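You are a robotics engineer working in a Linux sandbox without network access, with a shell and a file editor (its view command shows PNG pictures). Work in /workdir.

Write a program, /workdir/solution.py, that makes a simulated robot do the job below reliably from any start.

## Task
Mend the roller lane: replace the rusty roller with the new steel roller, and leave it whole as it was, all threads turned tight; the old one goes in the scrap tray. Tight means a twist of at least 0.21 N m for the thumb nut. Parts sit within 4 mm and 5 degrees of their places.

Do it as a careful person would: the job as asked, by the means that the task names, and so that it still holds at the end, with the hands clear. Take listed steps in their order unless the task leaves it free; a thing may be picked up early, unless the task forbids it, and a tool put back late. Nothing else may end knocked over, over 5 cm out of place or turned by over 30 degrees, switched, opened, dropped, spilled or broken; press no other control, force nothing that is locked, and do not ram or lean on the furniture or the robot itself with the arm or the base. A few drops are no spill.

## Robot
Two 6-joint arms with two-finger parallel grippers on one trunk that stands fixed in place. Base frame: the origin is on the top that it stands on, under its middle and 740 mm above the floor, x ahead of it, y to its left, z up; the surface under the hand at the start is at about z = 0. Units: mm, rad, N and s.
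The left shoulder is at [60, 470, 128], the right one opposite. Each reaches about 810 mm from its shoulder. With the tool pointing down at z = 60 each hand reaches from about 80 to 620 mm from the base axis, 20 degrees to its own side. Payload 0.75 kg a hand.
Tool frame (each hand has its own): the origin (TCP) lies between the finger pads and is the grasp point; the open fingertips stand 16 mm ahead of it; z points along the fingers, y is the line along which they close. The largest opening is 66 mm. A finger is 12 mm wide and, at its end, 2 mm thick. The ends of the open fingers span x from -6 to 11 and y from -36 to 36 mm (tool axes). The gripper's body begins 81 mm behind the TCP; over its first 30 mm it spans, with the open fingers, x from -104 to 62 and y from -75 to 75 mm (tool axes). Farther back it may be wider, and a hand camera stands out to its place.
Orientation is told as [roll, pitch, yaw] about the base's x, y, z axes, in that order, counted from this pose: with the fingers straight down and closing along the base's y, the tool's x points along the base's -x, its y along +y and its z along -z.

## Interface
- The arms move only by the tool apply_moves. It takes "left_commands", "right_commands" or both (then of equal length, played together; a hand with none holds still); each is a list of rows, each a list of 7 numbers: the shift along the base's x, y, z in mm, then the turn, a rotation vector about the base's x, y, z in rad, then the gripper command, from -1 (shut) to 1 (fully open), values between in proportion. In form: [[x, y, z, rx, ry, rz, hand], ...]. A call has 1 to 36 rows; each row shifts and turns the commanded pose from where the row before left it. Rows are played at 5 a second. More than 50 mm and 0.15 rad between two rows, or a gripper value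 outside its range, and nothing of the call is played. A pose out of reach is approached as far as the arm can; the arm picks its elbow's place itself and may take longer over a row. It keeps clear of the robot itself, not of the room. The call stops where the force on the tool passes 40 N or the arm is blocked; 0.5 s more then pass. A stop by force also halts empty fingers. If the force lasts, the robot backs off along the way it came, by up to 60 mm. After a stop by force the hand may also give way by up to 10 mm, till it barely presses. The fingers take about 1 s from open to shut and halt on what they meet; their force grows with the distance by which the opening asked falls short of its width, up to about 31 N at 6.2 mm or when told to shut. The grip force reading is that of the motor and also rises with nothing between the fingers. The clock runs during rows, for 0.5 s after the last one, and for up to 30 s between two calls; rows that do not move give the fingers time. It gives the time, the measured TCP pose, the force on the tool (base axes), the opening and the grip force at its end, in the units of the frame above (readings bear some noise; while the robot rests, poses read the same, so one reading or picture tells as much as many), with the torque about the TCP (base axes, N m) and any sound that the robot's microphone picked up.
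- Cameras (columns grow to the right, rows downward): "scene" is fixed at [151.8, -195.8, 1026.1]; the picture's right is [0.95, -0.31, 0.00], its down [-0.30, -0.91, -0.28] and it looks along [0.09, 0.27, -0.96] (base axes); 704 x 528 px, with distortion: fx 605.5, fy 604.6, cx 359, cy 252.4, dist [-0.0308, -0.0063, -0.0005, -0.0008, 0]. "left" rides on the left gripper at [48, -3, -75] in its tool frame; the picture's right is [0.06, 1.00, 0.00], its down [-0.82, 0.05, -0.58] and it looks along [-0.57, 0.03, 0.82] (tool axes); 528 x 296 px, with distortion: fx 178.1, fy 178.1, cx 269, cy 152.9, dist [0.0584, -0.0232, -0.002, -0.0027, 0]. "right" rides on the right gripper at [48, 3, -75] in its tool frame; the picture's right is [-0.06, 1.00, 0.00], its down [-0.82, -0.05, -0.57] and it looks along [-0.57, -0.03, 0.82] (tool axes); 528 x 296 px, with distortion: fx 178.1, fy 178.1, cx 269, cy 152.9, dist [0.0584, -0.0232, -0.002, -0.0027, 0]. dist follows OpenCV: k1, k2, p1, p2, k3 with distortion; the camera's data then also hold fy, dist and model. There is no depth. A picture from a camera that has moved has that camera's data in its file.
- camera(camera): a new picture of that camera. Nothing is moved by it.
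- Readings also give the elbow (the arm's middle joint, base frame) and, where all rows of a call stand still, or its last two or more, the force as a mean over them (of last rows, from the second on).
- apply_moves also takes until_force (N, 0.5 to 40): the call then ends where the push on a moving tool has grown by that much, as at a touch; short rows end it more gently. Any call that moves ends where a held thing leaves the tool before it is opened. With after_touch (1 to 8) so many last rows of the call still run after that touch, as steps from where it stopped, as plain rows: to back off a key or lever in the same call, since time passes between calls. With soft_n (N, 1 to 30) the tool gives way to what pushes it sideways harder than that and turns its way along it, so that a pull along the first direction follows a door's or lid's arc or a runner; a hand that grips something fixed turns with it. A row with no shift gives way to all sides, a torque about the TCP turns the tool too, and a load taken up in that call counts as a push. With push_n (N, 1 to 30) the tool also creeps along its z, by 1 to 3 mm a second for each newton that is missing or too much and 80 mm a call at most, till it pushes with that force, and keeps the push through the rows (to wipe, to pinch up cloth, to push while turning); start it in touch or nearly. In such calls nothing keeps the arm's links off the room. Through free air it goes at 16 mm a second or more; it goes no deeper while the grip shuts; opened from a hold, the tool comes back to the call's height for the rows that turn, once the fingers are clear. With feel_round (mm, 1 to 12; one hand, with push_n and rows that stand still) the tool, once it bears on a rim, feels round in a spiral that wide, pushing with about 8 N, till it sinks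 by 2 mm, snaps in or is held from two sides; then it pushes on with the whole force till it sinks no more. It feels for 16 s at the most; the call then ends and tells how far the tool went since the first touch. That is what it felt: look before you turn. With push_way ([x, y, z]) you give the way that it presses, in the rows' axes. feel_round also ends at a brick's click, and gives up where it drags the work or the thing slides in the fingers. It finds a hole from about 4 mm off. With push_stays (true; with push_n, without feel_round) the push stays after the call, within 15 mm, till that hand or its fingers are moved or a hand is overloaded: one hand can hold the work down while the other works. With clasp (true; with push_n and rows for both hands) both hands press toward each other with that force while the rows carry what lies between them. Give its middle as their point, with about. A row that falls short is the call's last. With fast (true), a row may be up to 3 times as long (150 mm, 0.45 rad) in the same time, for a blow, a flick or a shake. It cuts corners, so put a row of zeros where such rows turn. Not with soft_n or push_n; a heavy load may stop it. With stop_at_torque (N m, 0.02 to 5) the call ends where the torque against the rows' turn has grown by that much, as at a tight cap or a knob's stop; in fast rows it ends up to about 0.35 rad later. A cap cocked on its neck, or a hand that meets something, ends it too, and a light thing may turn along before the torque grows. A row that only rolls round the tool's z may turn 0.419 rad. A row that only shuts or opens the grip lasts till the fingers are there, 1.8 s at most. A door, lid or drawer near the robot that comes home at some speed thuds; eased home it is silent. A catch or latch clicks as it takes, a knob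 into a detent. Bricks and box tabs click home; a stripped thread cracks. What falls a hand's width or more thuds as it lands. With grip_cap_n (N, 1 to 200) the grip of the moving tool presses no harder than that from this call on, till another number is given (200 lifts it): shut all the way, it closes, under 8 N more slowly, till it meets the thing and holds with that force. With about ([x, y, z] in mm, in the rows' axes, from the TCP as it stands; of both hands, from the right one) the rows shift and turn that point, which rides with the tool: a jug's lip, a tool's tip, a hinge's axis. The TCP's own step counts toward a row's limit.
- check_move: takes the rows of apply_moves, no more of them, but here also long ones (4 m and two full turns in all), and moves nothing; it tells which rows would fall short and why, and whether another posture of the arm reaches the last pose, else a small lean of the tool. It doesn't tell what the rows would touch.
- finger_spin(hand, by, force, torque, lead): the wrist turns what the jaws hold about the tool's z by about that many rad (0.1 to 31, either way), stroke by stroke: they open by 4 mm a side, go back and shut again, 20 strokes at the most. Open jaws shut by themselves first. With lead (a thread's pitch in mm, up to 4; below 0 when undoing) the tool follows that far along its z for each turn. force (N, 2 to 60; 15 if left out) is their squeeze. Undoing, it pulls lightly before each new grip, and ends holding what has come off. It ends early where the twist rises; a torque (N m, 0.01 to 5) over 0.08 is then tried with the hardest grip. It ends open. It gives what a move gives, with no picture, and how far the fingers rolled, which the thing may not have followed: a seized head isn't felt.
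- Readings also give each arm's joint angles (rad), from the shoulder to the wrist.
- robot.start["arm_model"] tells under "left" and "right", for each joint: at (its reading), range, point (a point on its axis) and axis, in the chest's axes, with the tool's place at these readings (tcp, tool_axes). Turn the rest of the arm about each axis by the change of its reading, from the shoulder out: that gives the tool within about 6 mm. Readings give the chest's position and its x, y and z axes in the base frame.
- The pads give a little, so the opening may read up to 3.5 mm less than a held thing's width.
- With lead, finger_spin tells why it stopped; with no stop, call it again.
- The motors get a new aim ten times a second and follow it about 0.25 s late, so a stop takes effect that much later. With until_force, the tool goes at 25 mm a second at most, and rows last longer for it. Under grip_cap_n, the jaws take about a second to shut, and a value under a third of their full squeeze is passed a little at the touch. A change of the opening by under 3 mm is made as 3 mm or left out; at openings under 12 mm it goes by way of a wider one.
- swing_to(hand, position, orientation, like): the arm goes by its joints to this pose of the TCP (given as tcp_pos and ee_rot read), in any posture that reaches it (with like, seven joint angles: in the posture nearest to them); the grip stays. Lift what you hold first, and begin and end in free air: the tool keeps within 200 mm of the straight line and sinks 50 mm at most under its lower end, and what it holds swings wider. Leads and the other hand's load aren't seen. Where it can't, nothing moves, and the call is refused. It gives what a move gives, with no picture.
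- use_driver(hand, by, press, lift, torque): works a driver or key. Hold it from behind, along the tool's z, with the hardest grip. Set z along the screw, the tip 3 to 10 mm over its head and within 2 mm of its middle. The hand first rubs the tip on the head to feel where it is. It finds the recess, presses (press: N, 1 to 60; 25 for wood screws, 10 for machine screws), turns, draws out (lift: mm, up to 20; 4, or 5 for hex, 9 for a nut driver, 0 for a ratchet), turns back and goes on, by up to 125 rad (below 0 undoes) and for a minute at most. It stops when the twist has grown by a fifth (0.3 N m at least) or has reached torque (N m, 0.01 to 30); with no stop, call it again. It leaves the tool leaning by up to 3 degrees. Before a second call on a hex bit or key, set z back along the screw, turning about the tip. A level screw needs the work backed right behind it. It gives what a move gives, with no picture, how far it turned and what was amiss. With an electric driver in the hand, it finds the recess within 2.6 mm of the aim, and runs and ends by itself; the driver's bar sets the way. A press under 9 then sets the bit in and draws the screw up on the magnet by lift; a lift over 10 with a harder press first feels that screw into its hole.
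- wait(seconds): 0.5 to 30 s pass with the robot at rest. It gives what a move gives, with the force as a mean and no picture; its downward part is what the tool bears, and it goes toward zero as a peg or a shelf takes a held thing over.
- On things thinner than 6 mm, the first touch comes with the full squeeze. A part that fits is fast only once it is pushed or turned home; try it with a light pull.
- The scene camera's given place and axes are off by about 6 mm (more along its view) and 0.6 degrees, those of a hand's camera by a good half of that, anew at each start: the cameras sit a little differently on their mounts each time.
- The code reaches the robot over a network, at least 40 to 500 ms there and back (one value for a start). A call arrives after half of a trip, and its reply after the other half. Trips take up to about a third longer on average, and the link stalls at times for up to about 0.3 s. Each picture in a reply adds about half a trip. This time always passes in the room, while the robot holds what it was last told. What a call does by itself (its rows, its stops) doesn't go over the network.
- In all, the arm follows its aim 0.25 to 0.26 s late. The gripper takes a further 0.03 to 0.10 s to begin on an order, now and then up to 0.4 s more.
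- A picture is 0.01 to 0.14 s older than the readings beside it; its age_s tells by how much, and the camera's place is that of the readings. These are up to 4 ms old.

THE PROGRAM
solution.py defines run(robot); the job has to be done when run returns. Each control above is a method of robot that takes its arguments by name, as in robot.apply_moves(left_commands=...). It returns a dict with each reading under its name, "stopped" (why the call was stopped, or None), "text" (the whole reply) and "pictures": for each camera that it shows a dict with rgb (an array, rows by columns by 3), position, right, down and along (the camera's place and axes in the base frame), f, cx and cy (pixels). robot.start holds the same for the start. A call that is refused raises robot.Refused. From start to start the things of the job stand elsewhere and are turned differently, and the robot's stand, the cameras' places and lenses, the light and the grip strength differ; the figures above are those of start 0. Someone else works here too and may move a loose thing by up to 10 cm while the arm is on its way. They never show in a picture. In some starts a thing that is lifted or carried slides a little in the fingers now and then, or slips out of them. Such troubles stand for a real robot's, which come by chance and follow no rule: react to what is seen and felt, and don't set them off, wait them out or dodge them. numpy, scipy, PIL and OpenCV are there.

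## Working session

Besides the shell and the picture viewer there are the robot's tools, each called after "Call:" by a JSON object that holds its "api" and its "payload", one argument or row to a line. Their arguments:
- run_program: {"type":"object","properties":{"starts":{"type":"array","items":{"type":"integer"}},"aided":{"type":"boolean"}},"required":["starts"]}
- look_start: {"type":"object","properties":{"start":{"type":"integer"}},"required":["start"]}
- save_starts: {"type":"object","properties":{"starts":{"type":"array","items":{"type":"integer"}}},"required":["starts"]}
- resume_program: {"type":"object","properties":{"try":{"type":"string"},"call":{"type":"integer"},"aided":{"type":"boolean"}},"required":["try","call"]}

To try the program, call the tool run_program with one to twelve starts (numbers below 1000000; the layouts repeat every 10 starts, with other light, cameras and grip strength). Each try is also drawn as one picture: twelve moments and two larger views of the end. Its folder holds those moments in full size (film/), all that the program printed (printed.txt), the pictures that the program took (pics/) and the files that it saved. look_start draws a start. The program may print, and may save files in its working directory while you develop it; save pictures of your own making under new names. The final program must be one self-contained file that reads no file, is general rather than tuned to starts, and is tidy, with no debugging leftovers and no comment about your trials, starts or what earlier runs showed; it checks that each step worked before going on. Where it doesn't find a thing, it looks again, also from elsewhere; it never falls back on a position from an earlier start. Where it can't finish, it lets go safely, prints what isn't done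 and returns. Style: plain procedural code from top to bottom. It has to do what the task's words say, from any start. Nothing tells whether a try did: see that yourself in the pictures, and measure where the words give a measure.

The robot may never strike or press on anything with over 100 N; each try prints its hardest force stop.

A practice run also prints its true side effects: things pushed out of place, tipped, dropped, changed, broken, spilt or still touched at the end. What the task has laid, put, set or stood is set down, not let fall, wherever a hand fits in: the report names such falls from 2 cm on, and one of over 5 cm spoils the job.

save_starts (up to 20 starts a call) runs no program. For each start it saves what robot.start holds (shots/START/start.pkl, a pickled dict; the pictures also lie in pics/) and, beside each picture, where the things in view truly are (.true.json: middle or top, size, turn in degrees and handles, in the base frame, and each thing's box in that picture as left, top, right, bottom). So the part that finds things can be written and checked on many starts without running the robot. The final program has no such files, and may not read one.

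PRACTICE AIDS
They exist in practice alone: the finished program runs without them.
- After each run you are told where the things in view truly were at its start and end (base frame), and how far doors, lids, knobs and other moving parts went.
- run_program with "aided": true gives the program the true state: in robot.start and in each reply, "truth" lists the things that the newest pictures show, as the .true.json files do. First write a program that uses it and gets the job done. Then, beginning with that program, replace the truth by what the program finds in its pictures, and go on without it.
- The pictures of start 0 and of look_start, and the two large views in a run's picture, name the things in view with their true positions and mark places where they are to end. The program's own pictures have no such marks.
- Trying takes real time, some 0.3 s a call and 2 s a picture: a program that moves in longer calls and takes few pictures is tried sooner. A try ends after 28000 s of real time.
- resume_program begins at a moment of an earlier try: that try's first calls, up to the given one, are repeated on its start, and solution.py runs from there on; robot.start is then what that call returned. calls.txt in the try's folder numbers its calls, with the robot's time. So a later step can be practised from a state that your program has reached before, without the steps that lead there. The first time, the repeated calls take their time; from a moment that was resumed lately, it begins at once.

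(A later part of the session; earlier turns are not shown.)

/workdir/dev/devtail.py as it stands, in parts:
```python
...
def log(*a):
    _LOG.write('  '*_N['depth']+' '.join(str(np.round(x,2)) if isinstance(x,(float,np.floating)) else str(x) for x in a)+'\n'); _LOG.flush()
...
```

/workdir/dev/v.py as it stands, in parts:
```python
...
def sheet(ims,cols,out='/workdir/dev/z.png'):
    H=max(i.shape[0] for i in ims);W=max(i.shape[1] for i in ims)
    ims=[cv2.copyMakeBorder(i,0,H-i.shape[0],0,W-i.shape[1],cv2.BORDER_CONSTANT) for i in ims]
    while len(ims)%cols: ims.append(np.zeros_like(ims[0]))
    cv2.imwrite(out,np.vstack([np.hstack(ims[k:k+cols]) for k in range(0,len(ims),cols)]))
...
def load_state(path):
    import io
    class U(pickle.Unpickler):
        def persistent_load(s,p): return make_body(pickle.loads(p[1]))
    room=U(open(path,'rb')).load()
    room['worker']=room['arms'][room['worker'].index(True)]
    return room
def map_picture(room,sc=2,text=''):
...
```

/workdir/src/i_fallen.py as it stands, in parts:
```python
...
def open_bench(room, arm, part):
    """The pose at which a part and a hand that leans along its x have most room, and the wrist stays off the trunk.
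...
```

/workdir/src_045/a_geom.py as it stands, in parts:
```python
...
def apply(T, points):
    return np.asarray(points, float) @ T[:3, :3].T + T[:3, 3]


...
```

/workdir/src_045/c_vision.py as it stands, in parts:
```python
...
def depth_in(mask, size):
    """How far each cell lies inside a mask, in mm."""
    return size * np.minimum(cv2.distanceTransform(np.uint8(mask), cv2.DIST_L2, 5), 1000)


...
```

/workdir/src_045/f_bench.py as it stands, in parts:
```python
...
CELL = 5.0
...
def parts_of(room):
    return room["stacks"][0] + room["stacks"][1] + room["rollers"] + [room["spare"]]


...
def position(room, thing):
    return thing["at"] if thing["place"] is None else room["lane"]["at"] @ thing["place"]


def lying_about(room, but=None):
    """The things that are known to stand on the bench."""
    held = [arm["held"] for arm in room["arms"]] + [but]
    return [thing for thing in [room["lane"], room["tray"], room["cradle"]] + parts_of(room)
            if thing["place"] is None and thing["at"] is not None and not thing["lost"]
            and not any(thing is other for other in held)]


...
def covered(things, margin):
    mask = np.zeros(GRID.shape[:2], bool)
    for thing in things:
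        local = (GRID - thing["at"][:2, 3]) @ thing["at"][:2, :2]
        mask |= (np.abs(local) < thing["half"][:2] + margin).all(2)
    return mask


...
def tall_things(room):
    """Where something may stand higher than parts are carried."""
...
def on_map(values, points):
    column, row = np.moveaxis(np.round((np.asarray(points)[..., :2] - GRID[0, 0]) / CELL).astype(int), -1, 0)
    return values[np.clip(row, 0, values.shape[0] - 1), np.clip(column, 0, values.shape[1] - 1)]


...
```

```bash
cd /workdir; cat src/b_model.py; cat dev/v.py; cat dev/x22.py dev/x21.py dev/x19.py; cat dev/devtail.py
```

```text
# ---------------------------------------------------------------- the things, in mm
# The lane's frame: x along the bars, y along the rollers, z up from the bench.
# A part's frame: in its middle, x along its length, z up.

BENCH, BLUE, YELLOW, RED, RUST, STEEL, GREY, HOLE, BEYOND = range(9)

SIDE_Y, PIN_X = 85.5, 110.0
SLOTS = 55.0 * (np.arange(6) - 2.5)
AXLE_Z, SIDE_TOP, PIN_TOP, STUD_TOP = 45.0, 50.0, 85.0, 102.0
PITCH = 1.25


def box(centre, size, stuff):
    return None, np.array(centre, float), np.array(size, float) / 2, stuff


def rod(axis, centre, diameter, length, stuff):
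    half = np.full(3, diameter / 2)
    half[axis] = length / 2
    return axis, np.array(centre, float), half, stuff


def make_body(solids):
    """A body is a list of boxes and rods, with points along their sharp edges."""
    points, tangents = [], []
    for axis, centre, half, _ in solids:
        for k in range(3) if axis is None else [axis]:
            along, u, v = np.roll(np.eye(3), -k, 0)
            if axis is None:
                steps = np.arange(0.5 - half[k], half[k], 1.0)
                for a, b in ((-1, -1), (-1, 1), (1, -1), (1, 1)):
                    points.append(centre + half * (a * u + b * v) + np.outer(steps, along))
                    tangents.append(np.tile(along, (len(steps), 1)))
            else:
                angles = np.linspace(0, 2 * np.pi, max(24, int(6 * half[k - 1])), endpoint=False)[:, None]
                for end in (-1, 1):
                    points.append(centre + half * (end * along + np.cos(angles) * u + np.sin(angles) * v))
                    tangents.append(np.cos(angles) * v - np.sin(angles) * u)
    return {"solids": solids, "points": np.vstack(points), "tangents": np.vstack(tangents)}


def placed(solids, T):
    """The solids at a pose that is turned by quarter turns only."""
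    swap = np.round(np.abs(T[:3, :3]))
    return [(axis if axis is None else int(swap[:, axis].argmax()), apply(T, centre), swap @ half, stuff)
            for axis, centre, half, stuff in solids]


def frame_solids():
    solids = [box((x, 0, 9.5), (36, 221, 19), BLUE) for x in (-PIN_X, PIN_X)]
    teeth = np.r_[-164, np.c_[SLOTS - 5.8, SLOTS + 5.8].ravel(), 164].reshape(-1, 2)
    for y in (-SIDE_Y, SIDE_Y):
        solids.append(box((0, y, 29.5), (328, 18, 23), BLUE))
        solids += [box(((a + b) / 2, y, 45.5), (b - a, 18, 9), BLUE) for a, b in teeth]
        solids.append(rod(2, (0, y, STUD_TOP - 7.5), 8, 14, STEEL))
        solids += [rod(2, (x, y, PIN_TOP - 4), 6, 6, STEEL) for x in (-PIN_X, PIN_X)]
    return solids


def tray_solids():
    sides = [box((0, y, 0), (230, 3, 35), RED) for y in (-48.5, 48.5)]
    ends = [box((x, 0, 0), (3, 100, 35), RED) for x in (-113.5, 113.5)]
    return sides + ends + [box((0, 0, -16), (230, 100, 3), RED)]


def roller_solids(stuff):
    return [rod(0, (0, 0, 0), 32, 143.5, stuff), rod(0, (0, 0, 0), 8, 184, STEEL)]


def bar_solids(height, stuff):
    holes = [rod(2, (x, 0, 0), size, height + 0.1, HOLE) for x, size in ((-PIN_X, 7), (0, 9.6), (PIN_X, 7))]
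    return [box((0, 0, 0), (330, 18, height), stuff)] + holes


def nut_solids():
    return [rod(2, (0, 0, 3), 30, 10, RED), rod(2, (0, 0, 0.05), 15.5, 16.1, YELLOW), rod(2, (0, 0, 0.05), 9.2, 16.2, HOLE)]


def shape(solids, turn=(0, 0, 0), **facts):
    """One of the ways in which a thing can lie. hold is the grasp point, and width what the fingers span there.

    A toppled part is gripped with the tool leaning by lean, and turned by tip to bring it onto its next face.
    """
    body = make_body(placed(solids, pose(turn=turn)))
    return {"body": body, "half": np.abs(body["points"]).max(0), **facts}


def make_thing(name, shapes, **facts):
    """at is the thing's pose in the room, and place its pose in the lane's frame while it sits there.

    lie tells which of its shapes it has now. It has fallen if no hand has laid it there; if lost, it was last seen there.
    To count as seen, it needs this match in a search of a picture, and this share of its edges met in a fit.
    """
    shapes = [dict(each, lie=lie) for lie, each in enumerate(shapes)]
    return {"name": name, "shapes": shapes, **shapes[0], "at": None, "place": None, "home": None, "spot": None,
            "lost": False, "fallen": False, "match": 0.2, "share": 0.45, **facts}


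def make_roller(name, stuff, home=None):
    shapes = [shape(roller_solids(stuff), kind="roller", width=32, hold=flat(2, 0, 8))]
    match, share = (0.45, 0.25) if stuff == STEEL else (0.12, 0.4)
    return make_thing(name, shapes, stuff=stuff, gap=12, home=home, place=home, match=match, share=share)


def make_bar(name, height, stuff, home):
    solids = bar_solids(height, stuff)
    shapes = [shape(solids, kind="bar", width=18, hold=flat(3.8, 0, 9.5 if height > 20 else 12.5)),
              shape(solids, (np.pi / 2, 0, 0), kind="bar", width=height, hold=flat(3.8, 0, 9.5),
                    lean=0.0, tip=min(np.arctan2(height, 18) + 7 * DEG, 54 * DEG))]
    return make_thing(name, shapes, stuff=stuff, gap=16, home=home, place=home)


def make_nut(name, home):
    """On its rim, a nut is handled like a short bar."""
    turning = {"width": 30, "lean": 37 * DEG, "tip": 90 * DEG}
    shapes = [shape(nut_solids(), kind="nut", width=30, hold=flat(0, 0, 11.5)),
              shape(nut_solids(), (0, np.pi / 2, 0), kind="bar", hold=flat(3.8, 0, 10), **turning),
              shape(nut_solids(), (0, np.pi, 0), kind="nut", hold=flat(3.8, 0, 10.5), **turning)]
    return make_thing(name, shapes, stuff=RED, gap=12, home=home, place=home)
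import sys,pickle,json,time,glob,os
sys.path.insert(0,'/workdir')
for f in sorted(glob.glob('/workdir/src/[a-y]*.py')): exec(compile(open(f).read(),f,'exec'))
np.set_printoptions(suppress=True,precision=2,linewidth=170)
def overlay(view,things,sc=2.5,crop=None,text='',gamma=0.8,reach=3,others=()):
    im=(255*(view['rgb'][:,:,::-1]/255)**gamma).astype(np.uint8)
    im=cv2.resize(im,None,fx=sc,fy=sc,interpolation=cv2.INTER_CUBIC)
    for i,(b,T) in enumerate(things):
        pts,px,n,a,c=expected_edges(view,b,T,[t for j,t in enumerate(things) if j!=i]+list(others))
        if len(px)==0: continue
        off,ok=find_edges(view,px,n,a,c,reach)
        for p,nn,o,k in zip(px,n,off,ok):
            q=tuple(((p+0.5)*sc*16-8).astype(int))
            cv2.circle(im,q,18,(0,255,0) if k and abs(o)<1 else ((255,255,0) if k else (255,0,255)),-1,cv2.LINE_AA,4)
    if crop: im=im[int(crop[1]*sc):int(crop[3]*sc),int(crop[0]*sc):int(crop[2]*sc)].copy()
    cv2.putText(im,text,(4,im.shape[0]-6),0,0.5,(255,255,255),1)
    return im
def sheet(ims,cols,out='/workdir/dev/z.png'):
    H=max(i.shape[0] for i in ims);W=max(i.shape[1] for i in ims)
    ims=[cv2.copyMakeBorder(i,0,H-i.shape[0],0,W-i.shape[1],cv2.BORDER_CONSTANT) for i in ims]
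    while len(ims)%cols: ims.append(np.zeros_like(ims[0]))
    cv2.imwrite(out,np.vstack([np.hstack(ims[k:k+cols]) for k in range(0,len(ims),cols)]))
def start(s): return pickle.load(open(f'/workdir/shots/{s}/start.pkl','rb'))
def truth(s):
    T={}
    for c in ['scene','left','right']:
        for t in json.load(open(f'/workdir/shots/{s}/pics/000_{c}.true.json'))['things']:
            if 'centre' in t: T[(t['name'],tuple(t['centre']))]=t
    return list(T.values())
def true_lane(s):
    T=truth(s); t=[t for t in T if t['name']=='roller lane frame'][0]
    n=np.array([t['centre'] for t in T if t['name']=='steel roller' and t['centre'][2]>40]); n=n[np.argsort(-n[:,1])]
    d=n[-1]-n[0]
    return flat(*t['centre'][:2],0,np.arctan2(d[1],d[0]))
def vec(T): return np.r_[T[:3,3],turn_of(T)/DEG]
def tool(r,h='left'):
    T=np.eye(4); T[:3,:3]=Rotation.from_euler('xyz',r[h+'_ee_rot']).as_matrix()@np.diag([-1.,1,-1]); T[:3,3]=r[h+'_tcp_pos']; return T
def views(run):
    out=[]
    if not os.path.exists(run): run=sorted(glob.glob(f'/workdir/runs/{run}*'))[-1]
    with open(run+'/views.pkl','rb') as f:
        while True:
            try: out.append(pickle.load(f))
            except EOFError: break
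    return out
def live(d):
    d=dict(d); d['rgb']=d['rgb'].astype(np.float32); d['maps']=colour_maps(d['rgb']); return d
def plain(d,sc=1.0,crop=None,gamma=0.8,text=None):
    im=(255*(d['rgb'][:,:,::-1]/255)**gamma).astype(np.uint8)
    if crop: im=im[crop[1]:crop[3],crop[0]:crop[2]]
    im=cv2.resize(im,None,fx=sc,fy=sc,interpolation=cv2.INTER_CUBIC)
    cv2.putText(im,text or d.get('tag',''),(4,im.shape[0]-6),0,0.5,(255,255,255),1); return im

def lane_state(gone=0,rusty=3):
    solids=frame_solids()
    for k,x in enumerate(SLOTS): solids+=placed(roller_solids(RUST if k==rusty else STEEL),flat(x,0,AXLE_Z,np.pi/2))
    for y in (-SIDE_Y,SIDE_Y):
        if y<0 or gone<3: solids+=placed(bar_solids(12,GREY),flat(0,y,56))
        if y<0 or gone<2: solids+=placed(bar_solids(26,YELLOW),flat(0,y,75))
        if y<0 or gone<1: solids+=placed(nut_solids(),flat(0,y,96))
    return make_body(solids)

def fits(run):
    out=[]
    if not os.path.exists(run): run=sorted(glob.glob(f'/workdir/runs/{run}*'))[-1]
    with open(run+'/fits.pkl','rb') as f:
        while True:
            try: out.append(pickle.load(f))
            except EOFError: break
    return out
def show_fit(run,n,k=-1,sc=1.6,crop=None,V=None,F=None):
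    V=V or views(run); F=[f for f in (F or fits(run)) if f[0]==n]
    v=live(V[n])
    if not F: return plain(v,sc,crop)
    _,sol,T0,piv,spread,others,reaches,r=F[k]
    return overlay(v,[(make_body(sol),r['T'])],sc,crop,f"{n} {r['share']:.2f}/{r['count']}",others=[(make_body(s),T) for s,T in others])

def load_state(path):
    import io
    class U(pickle.Unpickler):
        def persistent_load(s,p): return make_body(pickle.loads(p[1]))
    room=U(open(path,'rb')).load()
    room['worker']=room['arms'][room['worker'].index(True)]
    return room
def map_picture(room,sc=2,text=''):
    im=np.zeros(GRID.shape[:2]+(3,),np.uint8)
    im[room['open']]=(60,60,60); im[room['bare']]=(60,110,150); im[tall_things(room)]//=2; im[tall_things(room),0]+=90
    for t in lying_about(room): im[covered([t],0)]={'lane':(255,120,0),'tray':(0,0,255),'bar':(0,255,255),'nut':(80,80,255)}.get(t['kind'],(220,220,220))
    im=cv2.resize(im,None,fx=sc,fy=sc,interpolation=cv2.INTER_NEAREST)
    for a in room['arms']:
        c=tuple(((a['shoulder']-GRID[0,0])/CELL*sc).astype(int))
        for r in (200,300,400,500): cv2.circle(im,c,int(r/CELL*sc),(0,160,0),1)
    im=np.ascontiguousarray(im.transpose(1,0,2)[::-1,::-1])
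    cv2.putText(im,text,(4,im.shape[0]-6),0,0.5,(255,255,255),1)
    return im
_DROP['p']=lambda part: 0.22 if part['kind']=='nut' else 0.2 if part['kind']=='roller' else 0.2 if 'keeper' in part['name'] else 0.08
_DONE=set()
def _chance(part):
    key=(part['name'],_DROP['room']['step'])
    if key in _DONE: return 0
    _DONE.add(key)
    return 1.0 if key in (('near guide rail',4),('far guide rail',9),('near thumb nut',13)) else 0
_DROP['p']=_chance
def run(robot):
    robot=_Robot(robot); room=restore(robot,_STATE,_CALLS); _DROP['room']=room
    carry_on(room)
    for arm in room['arms']: stand_clear(room,arm)


# ======== development logging
import pickle as _pk, os as _os, time as _time, functools as _ft, base64 as _b64, zlib as _zl
_LOG=open('log.txt','w'); _N={'views':0,'calls':0,'depth':0,'t':0,'truth':None}
np.set_printoptions(suppress=True,precision=2,linewidth=200)
def log(*a):
    _LOG.write('  '*_N['depth']+' '.join(str(np.round(x,2)) if isinstance(x,(float,np.floating)) else str(x) for x in a)+'\n'); _LOG.flush()
def vec(T): return np.r_[T[:3,3],turn_of(T)/DEG]
def xyzw(T): return None if T is None else np.round(np.r_[T[:3,3],yaw_of(T)/DEG],1)
def dg(a,b): return gap(a,b)*[1,1,1,1/DEG,1/DEG,1/DEG]
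def keep(tag,view,**k):
    d={a:b for a,b in view.items() if a not in('maps','rgb')}; d['rgb']=np.clip(view['rgb']+0.5,0,255).astype(np.uint8); d.update(k); d['tag']=f"{_N['views']} {tag}"
    with open('views.pkl','ab') as f: _pk.dump(d,f)
    view['n']=_N['views']; _N['views']+=1; return view['n']
def brief(arm):
    r=arm['reply']; h=arm['hand']
    return f"F={r[h+'_force']} T={r[h+'_ft_torque']} o={r[h+'_opening']} g={r[h+'_gripper_force']}"+(f" STOP={r['stopped']}" if r['stopped'] else '')
class _Robot:
    def __init__(s,r): s._r=r; s.start=r.start; s.Refused=r.Refused
    def __getattr__(s,n):
        f=getattr(s._r,n)
        def g(**k):
            _N['calls']+=1; r=f(**k); _N['t']=r.get('t',_N['t'])
            if 'truth' in r: _N['truth']=r['truth']
            for l in r['text'].split('\n'):
                if 'sound' in l or 'heard' in l: log('SOUND',l)
                if 'out of reach' in l: log('SHORT',l[:200])
            if r.get('stopped'): log('STOPPED',r['stopped'])
            return r
        return g
def _strip(room):
    arms=[{k:v for k,v in a.items() if k not in('robot','reply')} for a in room['arms']]
    out={k:v for k,v in room.items() if k not in('robot','arms','worker')}
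    out['arms']=arms; out['worker']=[a is room.get('worker') for a in room['arms']]
    return out
def checkpoint(room,tag):
    class P(_pk.Pickler):
        def persistent_id(s,o):
            if isinstance(o,dict) and 'solids' in o: return ('body',_pk.dumps(o['solids']))
    with open(f"state_{_N['calls']}.pkl",'wb') as f: P(f).dump(_strip(room))
    log('CHECKPOINT',_N['calls'],tag,'t',_N['t'],'cpu',round(_time.process_time()))
def restore(robot,state,calls):
    import io
    class U(_pk.Unpickler):
        def persistent_load(s,p): return make_body(_pk.loads(p[1]))
    room=U(io.BytesIO(_zl.decompress(_b64.b85decode(state)))).load(); _N['calls']=calls
    room['robot']=robot; r=robot.wait(seconds=0.5)
    room.setdefault('gains',1)
    for a in room['arms']: a['robot']=robot; note(a,r); a.setdefault('gains',1)
    room['worker']=room['arms'][room['worker'].index(True)]
    return room
def _name(a):
    if isinstance(a,dict): return a.get('name') or a.get('hand')
    if isinstance(a,np.ndarray) and a.shape==(4,4): return str(xyzw(a))
    if isinstance(a,(int,float)): return str(round(a,2))
def _trace(name):
    f=globals()[name]
    @_ft.wraps(f)
    def g(*a,**k):
        log(name,*[n for n in map(_name,a) if n],f"[c{_N['calls']}]"); _N['depth']+=1
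        try: r=f(*a,**k)
        except Trouble as e: _N['depth']-=1; log('TROUBLE',name,e); raise
        _N['depth']-=1
        if r is not None and name not in('approach','views_round'): log(' ->',xyzw(r) if isinstance(r,np.ndarray) and r.shape==(4,4) else r)
        return r
    globals()[name]=g
_FITS=[]
_fit=fit
def fit(view,body,T0,pivot,spread,others=(),reaches=(10,6,4,3)):
    r=_fit(view,body,T0,pivot,spread,others,reaches); _FITS[:]=[r]
    with open('fits.pkl','ab') as f: _pk.dump((view.get('n'),body['solids'],T0,pivot,spread,[(b['solids'],T) for b,T in others],reaches,r),f)
    return r
_tv=take_view
_hf=hide_fingers
def hide_fingers(view,*a):
    _hf(view,*a); view['n']=_N['views']
def take_view(room,arm):
    v=_tv(room,arm); keep(arm['hand'],v,tool=where(arm),mount=arm['mount'],truth=_N['truth']); return v
_sv=scene_view
def scene_view(room):
    v=_sv(room); keep('scene',v); return v
_loc=locate
def locate(arm,view,thing,doubt,guess=None):
    b=where(arm); a=thing['at']; ok=_loc(arm,view,thing,doubt,guess); r=_FITS[0]
    log(f"v{view.get('n')} locate {thing['name']} {'ok' if ok else 'FAILED'} {r['share']:.2f}/{r['count']} at {xyzw(b@POINT_DOWN)} corr",np.round(dg(where(arm),b),1),'thing',np.round(dg(thing['at'],a)[[0,1,2,5]],1))
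    return ok
_ch=check_hold
def check_hold(room,arm,view):
    ok=_ch(room,arm,view); r=_FITS[0]
    log(f"v{view.get('n')} hold {'ok' if ok else 'FAILED'} {r['share']:.2f}/{r['count']}",np.round(dg(arm['in_hand'],inv(arm['held']['hold']@POINT_DOWN)),1)); return ok
_se=search
def search(view,thing,near,*a):
    t=_time.process_time(); r=_se(view,thing,near,*a); log(f"v{view.get('n')} search {thing['name']}",xyzw(r[0]),r[1],'was',xyzw(near),f'{_time.process_time()-t:.1f}s'); return r
_low=lower
def lower(arm,goal,*a,**k):
    global follow
    L=follow; tr=[]
    def l2(arm,*b,**c):
        L(arm,*b,**c); d=gap(where(arm),goal); tr.append(f"{d[2]:.1f}({d[0]:.1f},{d[1]:.1f}):{reading(arm,'force')[2]:.0f}")
    follow=l2
    try: r=_low(arm,goal,*a,**k)
    finally: follow=L; log('lower',' '.join(tr))
    return r
_roll=roll
def roll(arm,angle,*a,**k):
    b=where(arm); w=wrist(arm); r=_roll(arm,angle,*a,**k)
    log('roll',angle,'got',wrist(arm)-w,'shift',np.round(gap(where(arm),b)[:3],1),'tilt',np.round((where(arm)[:2,2]-b[:2,2])/DEG,1),brief(arm),k or ''); return r
_sg=set_grip
def set_grip(arm,o,**k):
    g=arm['grip']; r=_sg(arm,o,**k)
    if g!=arm['grip'] and o<15: log('grip',o,brief(arm))
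    return r
_set=settle
def settle(arm,goal,*a,**k):
    c=_N['calls']; _set(arm,goal,*a,**k); log('settle',_N['calls']-c,np.round(dg(goal,where(arm)),1))
for _n in ('survey find_lane hunt inspect find_again approach pick_up lift set_down seat put_in_lane offset_seen share_bench unscrew comes_off screw_on work_down wiggle tighten screw_down take scrap refit lay_aside find_fallen put_right turn_over pick_up_fallen open_bench views_round put_on_bench stand_clear check_way_up').split():
    if _n in globals(): _trace(_n)
_per=persist
def persist(room,step,part):
    if part is room['lane']: return _per(room,step,part)
    room['step']=room.get('step',-1)+1; checkpoint(room,f"before {room['step']} {part['name']}"); return _per(room,step,part)
def eul(T): return np.round(np.r_[T[:3,3],Rotation.from_matrix(T[:3,:3]).as_euler('xyz')/DEG])
def truth_of(part):
    name=part['name'].replace('far ','').replace('near ','').replace('new','steel')
    tr=[(t['centre'],t['yaw'],t['tilt']) for t in _N['truth'] or [] if t['name']==name and 'centre' in t]
    return min(tr,key=lambda t:norm(np.array(t[0])-part['at'][:3,3])) if tr else None
_bm=best_match
def best_match(votes,part,last):
    r=_bm(votes,part,last); log('match',len(votes),eul(r[0]),r[1]); return r
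_rec=recognise
def recognise(room,views,part,guesses,scales):
    ok=_rec(room,views,part,guesses,scales); log(f"v{views[-1].get('n')} recognise",ok,'lie',part['lie'],eul(part['at']),'TRUE',truth_of(part)); return ok
_ff=fit_fallen
def fit_fallen(room,views,part,body,at,spread):
    r=_ff(room,views,part,body,at,spread); _N.setdefault('ff',[]).append(([e['body'] is body for e in part['shapes']].index(True),round(r[1],2))); return r
_rec2=recognise
def recognise(*a):
    _N['ff']=[]; ok=_rec2(*a); log('  shares',{k:float(max(s for l,s in _N['ff'] if l==k)) for k,_ in _N['ff']}); return ok
_cw=check_way_up
def check_way_up(room,arm):
    a=arm['held']['lie']; _cw(room,arm); log('way up',a,'->',arm['held']['lie'])
_pr=put_right
def put_right(room,part):
    if part['lost'] or part['fallen']:
        room['part']=part['name']; checkpoint(room,'put_right '+part['name']); return _pr(room,part)
_to=turn_over
def turn_over(room,arm):
    room['part']=arm['held']['name']; checkpoint(room,'turn_over'); return _to(room,arm)
_plan=plan
def plan(room):
    steps=_plan(room); room['steps']=[(s.__name__,p['name']) for s,p in steps]; return steps
def part_named(room,name): return [p for p in parts_of(room) if p['name']==name][0]
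def carry_on(room):
    first=room['step']; room['step']-=1
    work_through(room,[(globals()[s],part_named(room,n)) for s,n in room['steps'][first:]])
# ---- practice drops: open the fingers after so many rows of a carry
_DROP={'rows':None,'room':None,'p':lambda part:0,'rng':np.random.default_rng(0),'max':45}
def _dropping(s,**k):
    room=_DROP['room']; key=[n for n in k if n.endswith('_commands')][0]
    arm=room and [a for a in room['arms'] if a['hand']==key[:-9]][0]
    send_=_Robot.__getattr__(s,'apply_moves')
    if not arm or not arm['held'] or _DROP['rows'] is None: return send_(**k)
    rows=k[key]
    if len(rows)<=_DROP['rows']: _DROP['rows']-=len(rows); return send_(**k)
    n=_DROP['rows']; _DROP['rows']=None
    wide=2*(arm['held']['width']+14)/66-1
    rows=[r[:6]+[wide if i>=n else r[6]] for i,r in enumerate(rows[:min(n+3,36)])]
    send_(**{key:rows}); r=send_(**{key:[[0]*6+[-1]]}); r['stopped']='practice drop: the held thing left the tool'
    log('DROP',arm['held']['name'],r[arm['hand']+'_tcp_pos'],'opening',r[arm['hand']+'_opening'])
    return r
_Robot.apply_moves=_dropping
_lift=lift
def lift(room,arm,part,*a):
    _DROP['rows']=int(_DROP['rng'].integers(4,_DROP['max'])) if not part['fallen'] and _DROP['rng'].random()<_DROP['p'](part) else None
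    return _lift(room,arm,part,*a)
_mr=make_room
def make_room(robot):
    _DROP['room']=_mr(robot); _DROP['rng']=np.random.default_rng(int(abs(robot.start['left_tcp_pos'][0])*10)+_DROP.get('seed',0)); return _DROP['room']
_run=run
def run(robot): _run(_Robot(robot))
```

```bash
cd /workdir; ls runs/046*; grep -n -E "Trouble|DROP|CHECKPOINT|Giving|set_down|turn_over|open_bench" runs/046_start181/log.txt | cut -c1-200 | head -90
```

```text
runs/046_start180:
calls.txt
film
film.png
fits.pkl
log.txt
pics
printed.txt
solution.py
state_1166.pkl
state_131.pkl
state_198.pkl
state_234.pkl
state_267.pkl
state_30.pkl
state_448.pkl
state_481.pkl
state_514.pkl
state_592.pkl
state_678.pkl
state_727.pkl
state_783.pkl
state_799.pkl
state_918.pkl
state_961.pkl
state_974.pkl
views.pkl

runs/046_start181:
calls.txt
film
film.png
fits.pkl
log.txt
pics
printed.txt
solution.py
state_156.pkl
state_177.pkl
state_225.pkl
state_29.pkl
state_339.pkl
state_480.pkl
state_513.pkl
state_627.pkl
state_643.pkl
state_689.pkl
state_702.pkl
state_716.pkl
state_731.pkl
state_738.pkl
state_747.pkl
views.pkl

runs/046_start182:
calls.txt
film
film.png
fits.pkl
log.txt
pics
printed.txt
solution.py
state_136.pkl
state_203.pkl
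state_237.pkl
state_267.pkl
state_29.pkl
state_376.pkl
state_409.pkl
state_439.pkl
state_523.pkl
state_546.pkl
state_666.pkl
state_718.pkl
state_769.pkl
state_824.pkl
state_866.pkl
state_994.pkl
views.pkl

runs/046_start184:
calls.txt
film
film.png
fits.pkl
log.txt
pics
printed.txt
solution.py
state_1018.pkl
state_1068.pkl
state_1099.pkl
state_1124.pkl
state_1237.pkl
state_1380.pkl
state_1413.pkl
state_143.pkl
state_1435.pkl
state_1504.pkl
state_1541.pkl
state_1566.pkl
state_1625.pkl
state_1667.pkl
state_1705.pkl
state_1743.pkl
state_1781.pkl
state_193.pkl
state_302.pkl
state_33.pkl
state_436.pkl
state_472.pkl
state_507.pkl
state_610.pkl
state_660.pkl
state_740.pkl
state_850.pkl
state_878.pkl
state_927.pkl
state_959.pkl
state_985.pkl
views.pkl

runs/046_start185:
calls.txt
film
film.png
fits.pkl
log.txt
pics
printed.txt
solution.py
state_1021.pkl
state_133.pkl
state_200.pkl
state_234.pkl
state_267.pkl
state_32.pkl
state_377.pkl
state_412.pkl
state_445.pkl
state_504.pkl
state_655.pkl
state_699.pkl
state_750.pkl
state_792.pkl
state_840.pkl
state_887.pkl
views.pkl

runs/046_start186:
calls.txt
film
film.png
fits.pkl
log.txt
pics
printed.txt
solution.py
state_123.pkl
state_157.pkl
state_197.pkl
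state_237.pkl
state_278.pkl
state_28.pkl
state_310.pkl
views.pkl

runs/046_start188:
calls.txt
film
film.png
fits.pkl
log.txt
pics
printed.txt
solution.py
state_146.pkl
state_182.pkl
state_215.pkl
state_30.pkl
state_420.pkl
state_460.pkl
state_498.pkl
state_536.pkl
state_574.pkl
views.pkl

runs/046_start189:
calls.txt
film
film.png
fits.pkl
log.txt
pics
printed.txt
solution.py
state_1014.pkl
state_1065.pkl
state_1109.pkl
state_1150.pkl
state_1193.pkl
state_158.pkl
state_194.pkl
state_228.pkl
state_30.pkl
state_394.pkl
state_426.pkl
state_457.pkl
state_540.pkl
state_671.pkl
state_723.pkl
state_779.pkl
state_835.pkl
state_879.pkl
state_895.pkl
state_944.pkl
state_990.pkl
views.pkl
34:CHECKPOINT 29 before 0 far thumb nut t 84.4 cpu 8
105:    set_down left [ 60.  180.    8.2   0. ] [c137]
109:CHECKPOINT 156 before 1 far guide rail t 251.2 cpu 11
123:    set_down left [460. 480.  13. -60.] [c169]
125:      DROP far guide rail [469.6, 474.2, 54.2] opening 0.0
127:    TROUBLE set_down the far guide rail slipped out of the fingers
131:CHECKPOINT 177 put_right far guide rail t 279.7 cpu 11
163:  CHECKPOINT 225 turn_over t 356.2 cpu 18
164:  turn_over left [c225]
165:    open_bench left far guide rail [c225]
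167:    set_down left [517.5 421.9   9.   -6. ] [c225]
212:  CHECKPOINT 339 turn_over t 518.0 cpu 26
213:  turn_over left [c339]
214:    open_bench left far guide rail [c339]
216:    set_down left [517.5 421.9   9.   -6. ] [c339]
263:    set_down left [460. 480.  13. -60.] [c459]
268:CHECKPOINT 480 before 2 far keeper bar t 701.3 cpu 34
282:    set_down left [320. 590.   6. -60.] [c494]
286:CHECKPOINT 513 before 3 near thumb nut t 739.5 cpu 34
357:    set_down left [530.  640.    8.2   0. ] [c608]
361:CHECKPOINT 627 before 4 near guide rail t 889.4 cpu 37
375:    set_down left [480. 580.  13. -60.] [c640]
377:      DROP near guide rail [487.6, 575.1, 147.2] opening 0.0
378:    TROUBLE set_down the near guide rail slipped out of the fingers
382:CHECKPOINT 643 put_right near guide rail t 916.1 cpu 37
414:  CHECKPOINT 689 turn_over t 991.6 cpu 44
415:  turn_over left [c689]
416:    open_bench left near guide rail [c689]
418:    set_down left [ 490.4  561.5    9.  -150. ] [c689]
421:    TROUBLE set_down something is in the way of the near guide rail
422:  TROUBLE turn_over something is in the way of the near guide rail
424:CHECKPOINT 702 put_right near guide rail t 1009.2 cpu 44
426:  CHECKPOINT 702 turn_over t 1009.2 cpu 44
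427:  turn_over left [c702]
428:    open_bench left near guide rail [c702]
430:    set_down left [470.8 627.7   9.   39. ] [c702]
433:    TROUBLE set_down something is in the way of the near guide rail
434:  TROUBLE turn_over something is in the way of the near guide rail
436:CHECKPOINT 716 put_right near guide rail t 1025.1 cpu 45
438:  CHECKPOINT 716 turn_over t 1025.1 cpu 45
439:  turn_over left [c716]
440:    open_bench left near guide rail [c716]
442:    set_down left [371.8 650.    9.   30. ] [c716]
445:    TROUBLE set_down something is in the way of the near guide rail
446:  TROUBLE turn_over something is in the way of the near guide rail
448:CHECKPOINT 731 put_right near guide rail t 1042.5 cpu 46
450:  CHECKPOINT 731 turn_over t 1042.5 cpu 46
451:  turn_over left [c731]
452:    open_bench left near guide rail [c731]
454:    set_down left [155.6  20.1   9.  -78. ] [c731]
457:    TROUBLE set_down something is in the way of the near guide rail
458:  TROUBLE turn_over something is in the way of the near guide rail
460:CHECKPOINT 738 put_right near guide rail t 1056.9 cpu 46
462:  CHECKPOINT 738 turn_over t 1056.9 cpu 46
463:  turn_over left [c738]
464:    open_bench left near guide rail [c738]
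466:    set_down left [ 479.4  492.     9.  -159. ] [c738]
469:    TROUBLE set_down something is in the way of the near guide rail
470:  TROUBLE turn_over something is in the way of the near guide rail
472:CHECKPOINT 747 put_right near guide rail t 1074.5 cpu 47
474:  CHECKPOINT 747 turn_over t 1074.5 cpu 47
475:  turn_over left [c747]
476:    open_bench left near guide rail [c747]
478:    set_down left [509.9 374.4   9.  168. ] [c747]
481:    TROUBLE set_down something is in the way of the near guide rail
482:  TROUBLE turn_over something is in the way of the near guide rail
```

```bash
cd /workdir; sed -n 361,425p runs/046_start181/log.txt | cut -c1-220; cat > dev/z.py <<'E'
exec(open('/workdir/dev/v.py').read())
import glob
ims=[]
for p in ['runs/046_start181/state_689.pkl','runs/046_start181/state_225.pkl']:
    room=load_state(p)
    ims.append(map_picture(room,3,p)[60:,:900])
sheet(ims,2)
E
python3 dev/z.py
```

```text
CHECKPOINT 627 before 4 near guide rail t 889.4 cpu 37
lay_aside near guide rail [c627]
  take left near guide rail [c627]
    pick_up left near guide rail [c627]
      approach left near guide rail [c627]
        v103 locate lane ok 0.82/373 at [ 207.3  291.8  164.2 -111.5] corr [ 0.1 -0.1  0.2  0.   0.2  0. ] thing [-0.  0.  0.  0.]
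        v104 locate lane ok 0.85/368 at [ 208.4  292.6  120.9 -111.2] corr [-0.1 -0.2 -0.4 -0.  -0.   0. ] thing [ 0.   0.1  0.  -0. ]
        settle 1 [-0.4  0.2  0.3  0.1  0.3 -0.1]
        v105 locate lane ok 0.88/350 at [ 207.4  291.1   85.  -111.4] corr [-0.2  0.3 -0.1 -0.1 -0.  -0. ] thing [ 0.  -0.1  0.   0. ]
        settle 0 [ 0.5 -0.5 -0.5 -0.1  0.2  0. ]
      grip 0 F=[0.2, -1.7, 5.6] T=[0.22, -0.21, 0.11] o=17.8 g=33.2
      lift left near guide rail [c637]
        v106 hold ok 0.99/153 [ 0.3  0.   0.2 -0.1  0.1  0. ]
  put_on_bench left [c640]
    set_down left [480. 580.  13. -60.] [c640]
      SOUND heard: thud
      DROP near guide rail [487.6, 575.1, 147.2] opening 0.0
    TROUBLE set_down the near guide rail slipped out of the fingers
  TROUBLE put_on_bench the near guide rail slipped out of the fingers
TROUBLE lay_aside the near guide rail slipped out of the fingers
grip 12.0 F=[4.5, 1.0, 2.0] T=[-0.06, 0.11, 0.03] o=12.0 g=0.0
CHECKPOINT 643 put_right near guide rail t 916.1 cpu 37
put_right near guide rail [c643]
  find_fallen near guide rail [c643]
    find_again left lane [c644]
      inspect left lane [c644]
        v107 search lane [ 291.8  260.3    0.  -109.3] 0.57 was [ 288.8  263.3    0.  -111.3] 0.6s
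        v107 locate lane ok 0.76/508 at [264.9 272.7 205.  -21.8] corr [-0.1  0.2 -0.  -0.1 -0.3 -0. ] thing [ 0.2 -0.2  0.   0. ]
       -> True
    views_round [479.  577.9 137.  -60.1] [c647]
      v108 locate lane FAILED 0.00/0 at [455.3 564.8 194.   30.4] corr [ 0.  0.  0.  0. -0.  0.] thing [0. 0. 0. 0.]
      v109 locate lane FAILED 0.00/0 at [451.5 493.3 201.1  71.5] corr [0. 0. 0. 0. 0. 0.] thing [0. 0. 0. 0.]
      v110 locate lane ok 0.65/99 at [412.1 636.8 202.6 -42. ] corr [ 0.2 -0.1  0.1  0.1  0.3  0. ] thing [ 0. -0.  0. -0.]
      v111 locate lane ok 0.74/159 at [346.6 545.8 201.4  13.6] corr [ 0.2  0.1 -0.2 -0.  -0.1  0. ] thing [-0. -0.  0.  0.]
    match 5 [460. 565.   4.   0.   0. -59.] 0.81
    views_round [460.4 565.3   4.3 -59.3] [c657]
      v113 locate lane FAILED 0.00/0 at [438.6 553.9 197.2  30.9] corr [ 0.  0.  0. -0.  0. -0.] thing [ 0.  0.  0. -0.]
      v114 locate lane FAILED 0.00/0 at [431.8 478.4 201.8  70.3] corr [ 0.  0.  0. -0. -0.  0.] thing [ 0.  0.  0. -0.]
      v115 locate lane ok 0.67/104 at [394.  628.8 202.  -43.2] corr [-0.2 -0.1  0.2 -0.1  0.1  0. ] thing [ 0.  0.  0. -0.]
      v116 locate lane ok 0.70/176 at [327.3 534.4 200.9  12.7] corr [ 0.1 -0.   0.  -0.  -0.1 -0. ] thing [-0.  0.  0.  0.]
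    match 9 [462. 565.   5.   0.  -0. -60.] 0.88
    v116 recognise True lie 1 [456. 561.   9.   0.  -0. -60.] TRUE None
      shares {0: 0.53, 1: 0.9}
  pick_up_fallen left near guide rail [0. 0. 0. 0.] [c665]
    v117 recognise True lie 1 [456. 561.  10.  -0.  -0. -60.] TRUE None
      shares {0: 0.35, 1: 0.85}
    v118 recognise True lie 1 [455. 561.  10.   0.  -0. -60.] TRUE None
      shares {0: 0.41, 1: 0.92}
    settle 1 [ 0.4  0.4 -0.3  0.  -0.1  0.2]
    lower 27.1(-0.0,-0.5):2 24.2(0.2,-1.2):5 22.3(0.7,-1.3):5 20.5(1.1,-1.0):4 16.7(1.3,-1.1):3 13.5(1.5,-1.2):4 11.6(1.4,-1.3):3 9.6(1.6,-1.0):3 7.4(0.8,-1.4):4 4.6(1.0,-1.3):4 2.9(1.5,-1.1):4 0.2(1.7,-0.7):4
    grip 0 F=[0.3, -0.1, 3.8] T=[0.06, -0.05, 0.03] o=25.5 g=33.0
    lift left near guide rail 150.0 [c685]
      v119 hold ok 0.76/74 [ 1.7 -0.  -1.2  0.1 -0.   0.4]
  CHECKPOINT 689 turn_over t 991.6 cpu 44
  turn_over left [c689]
    open_bench left near guide rail [c689]
     -> [490.4 561.5   9.  120. ]
    set_down left [ 490.4  561.5    9.  -150. ] [c689]
      v120 hold ok 0.98/127 [ 2.   0.1 -1.   0.2 -0.1  0.4]
      lower 45.1(-3.4,-0.1):1 43.6(-2.8,0.1):2 40.7(-3.5,0.1):2 39.2(-3.2,0.1):5 37.6(-2.8,0.5):6 35.3(-2.0,1.3):8 32.2(-1.6,1.9):7 31.2(-0.9,1.9):10 31.1(-0.5,2.2):12
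    TROUBLE set_down something is in the way of the near guide rail
  TROUBLE turn_over something is in the way of the near guide rail
TROUBLE put_right something is in the way of the near guide rail
CHECKPOINT 702 put_right near guide rail t 1009.2 cpu 44
put_right near guide rail [c702]
```

View /workdir/dev/z.png

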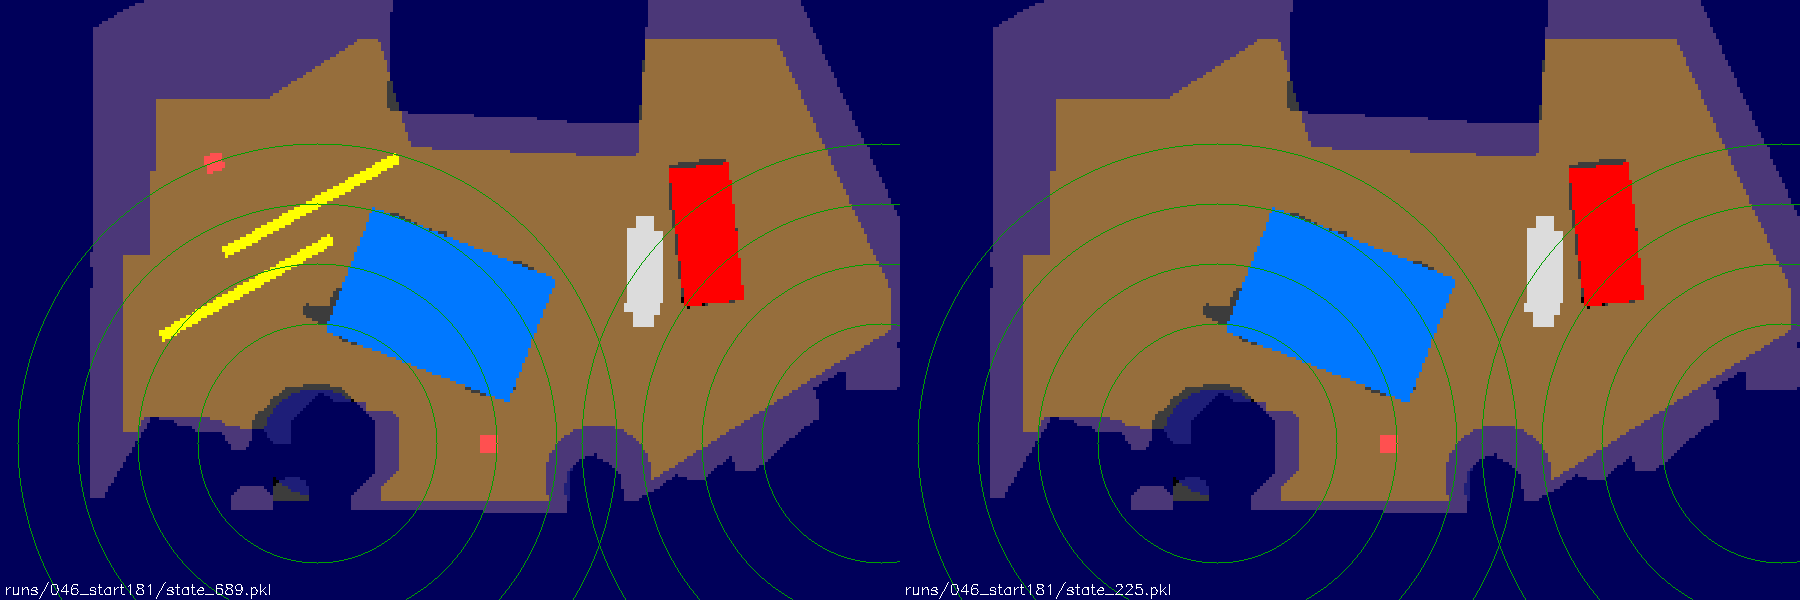

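```bash
cd /workdir; cat dev/ed.py; grep -h CHECKPOINT runs/045_start171/log.txt; cat > dev/z.py <<'E'
exec(open('/workdir/dev/v.py').read())
import re,copy
def measure(room,arm,part,at):
    tall = tall_things(room)
    free = room["bare"] & ~covered(lying_about(room), 0) & ~tall
    space, high = depth_in(free, CELL) - depth_in(~free, CELL), depth_in(covered([room["lane"]], 60) | tall, CELL)
    leaning = np.linspace([-110, 0, 0], [90 if part["lean"] else 0, 0, 0], 11)
    under_hand = np.vstack([leaning + [0, y, 0] for y in np.linspace(-50, 50, 6)])
    under_part = np.linspace([0, -1, 0], [0, 1, 0], 41) * part["half"][0]
    return int(on_map(space, apply(at, under_part)).min()), int(on_map(space, apply(at, under_hand)).min()), int(on_map(high, apply(at, 1.7 * leaning)).max())
for s in range(170,180):
    d=f'runs/045_start{s}'
    cps=re.findall(r'CHECKPOINT (\d+) before (\d+) (.*) t ',open(d+'/log.txt').read())
    out=[]
    for c,k,name in cps:
        if 'rail' in name or 'keeper' in name:
            room=load_state(f'{d}/state_{c}.pkl')
            part=[p for p in parts_of(room) if p['name']==name][0]
            part['at']=position(room,part); part['place']=None; part.update(part['shapes'][1]); arm=room['worker']; arm['held']=part
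            at=open_bench(room,arm,part)
            out.append(f"{k}{name[0]}{name.split()[1][0]}:{measure(room,arm,part,at)}".replace(' ',''))
    print(s,' '.join(out))
E
python3 dev/z.py
```

```text
def sub(path,a,b,n=1):
    path='/workdir/'+path
    s=open(path).read(); assert s.count(a)>=1,(path,a)
    if n==1: assert s.count(a)==1,(path,a,s.count(a))
    open(path,'w').write(s.replace(a,b))
def redef(path,name,text):
    import re
    path='/workdir/'+path; s=open(path).read(); a=s.index('def '+name+'(')
    m=re.search(r'\n\n\n(?=\S)',s[a:]); b=a+m.start()+1 if m else len(s)
    open(path,'w').write(s[:a]+text.lstrip('\n')+s[b:] if text else s[:a]+s[b+2:])
CHECKPOINT 29 before 0 far thumb nut t 85.2 cpu 9
CHECKPOINT 142 before 1 far guide rail t 240.3 cpu 11
CHECKPOINT 178 before 2 far keeper bar t 280.8 cpu 12
CHECKPOINT 210 before 3 near thumb nut t 320.4 cpu 13
CHECKPOINT 316 before 4 near guide rail t 465.6 cpu 15
CHECKPOINT 348 before 5 near keeper bar t 504.2 cpu 16
CHECKPOINT 379 before 6 rusty roller t 543.4 cpu 16
CHECKPOINT 457 before 7 new roller t 662.2 cpu 18
CHECKPOINT 539 before 8 far keeper bar t 772.4 cpu 20
CHECKPOINT 600 before 9 far guide rail t 843.2 cpu 21
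CHECKPOINT 648 before 10 near keeper bar t 893.6 cpu 22
CHECKPOINT 693 before 11 near guide rail t 945.5 cpu 23
CHECKPOINT 737 before 12 far thumb nut t 993.4 cpu 24
CHECKPOINT 861 before 13 near thumb nut t 1175.5 cpu 26
170 1fg:(26,43,0) 2fk:(31,96,0) 4ng:(25,43,0) 5nk:(30,-10,0) 8fk:(24,-10,0) 9fg:(36,45,0) 10nk:(36,45,0) 11ng:(36,55,0)
171 1fg:(25,43,0) 2fk:(15,39,0) 4ng:(15,10,54) 5nk:(15,10,54) 8fk:(14,15,48) 9fg:(24,5,0) 10nk:(25,43,0) 11ng:(25,43,0)
172 1fg:(25,60,0) 2fk:(28,28,0) 4ng:(14,17,0) 5nk:(10,-10,0) 8fk:(28,-7,0) 9fg:(25,20,0) 10nk:(25,20,0) 11ng:(25,60,0)
173 1fg:(25,45,0) 2fk:(24,20,0) 4ng:(24,20,0) 5nk:(24,20,0) 8fk:(17,-10,0) 9fg:(25,45,0) 10nk:(25,45,0) 11ng:(25,45,0)
174 1fg:(25,67,0) 2fk:(21,90,0) 4ng:(10,10,0) 5nk:(10,10,0) 8fk:(-7,17,0) 9fg:(10,14,14) 10nk:(51,40,0) 11ng:(25,67,0)
175 1fg:(30,42,0) 2fk:(17,46,0) 4ng:(-5,10,0) 5nk:(5,-10,0) 8fk:(17,46,0) 9fg:(25,45,0) 10nk:(25,45,0) 11ng:(30,42,0)
176 1fg:(37,46,0) 2fk:(41,48,0) 4ng:(25,-10,0) 5nk:(25,-10,30) 8fk:(25,-10,30) 9fg:(58,52,0) 10nk:(58,52,0) 11ng:(37,46,0)
177 1fg:(25,59,0) 2fk:(28,85,0) 4ng:(28,85,0) 5nk:(-7,43,0) 8fk:(24,-15,25) 9fg:(25,28,0) 10nk:(40,35,10) 11ng:(25,59,0)
178 1fg:(28,70,0) 2fk:(17,24,5) 4ng:(10,35,0) 5nk:(10,35,0) 8fk:(10,35,0) 9fg:(15,48,5) 10nk:(26,45,10) 11ng:(28,70,0)
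179 1fg:(35,40,0) 2fk:(43,37,0) 4ng:(43,35,0) 5nk:(43,35,0) 8fk:(25,20,54) 9fg:(25,17,0) 10nk:(35,40,0) 11ng:(35,40,0)
```

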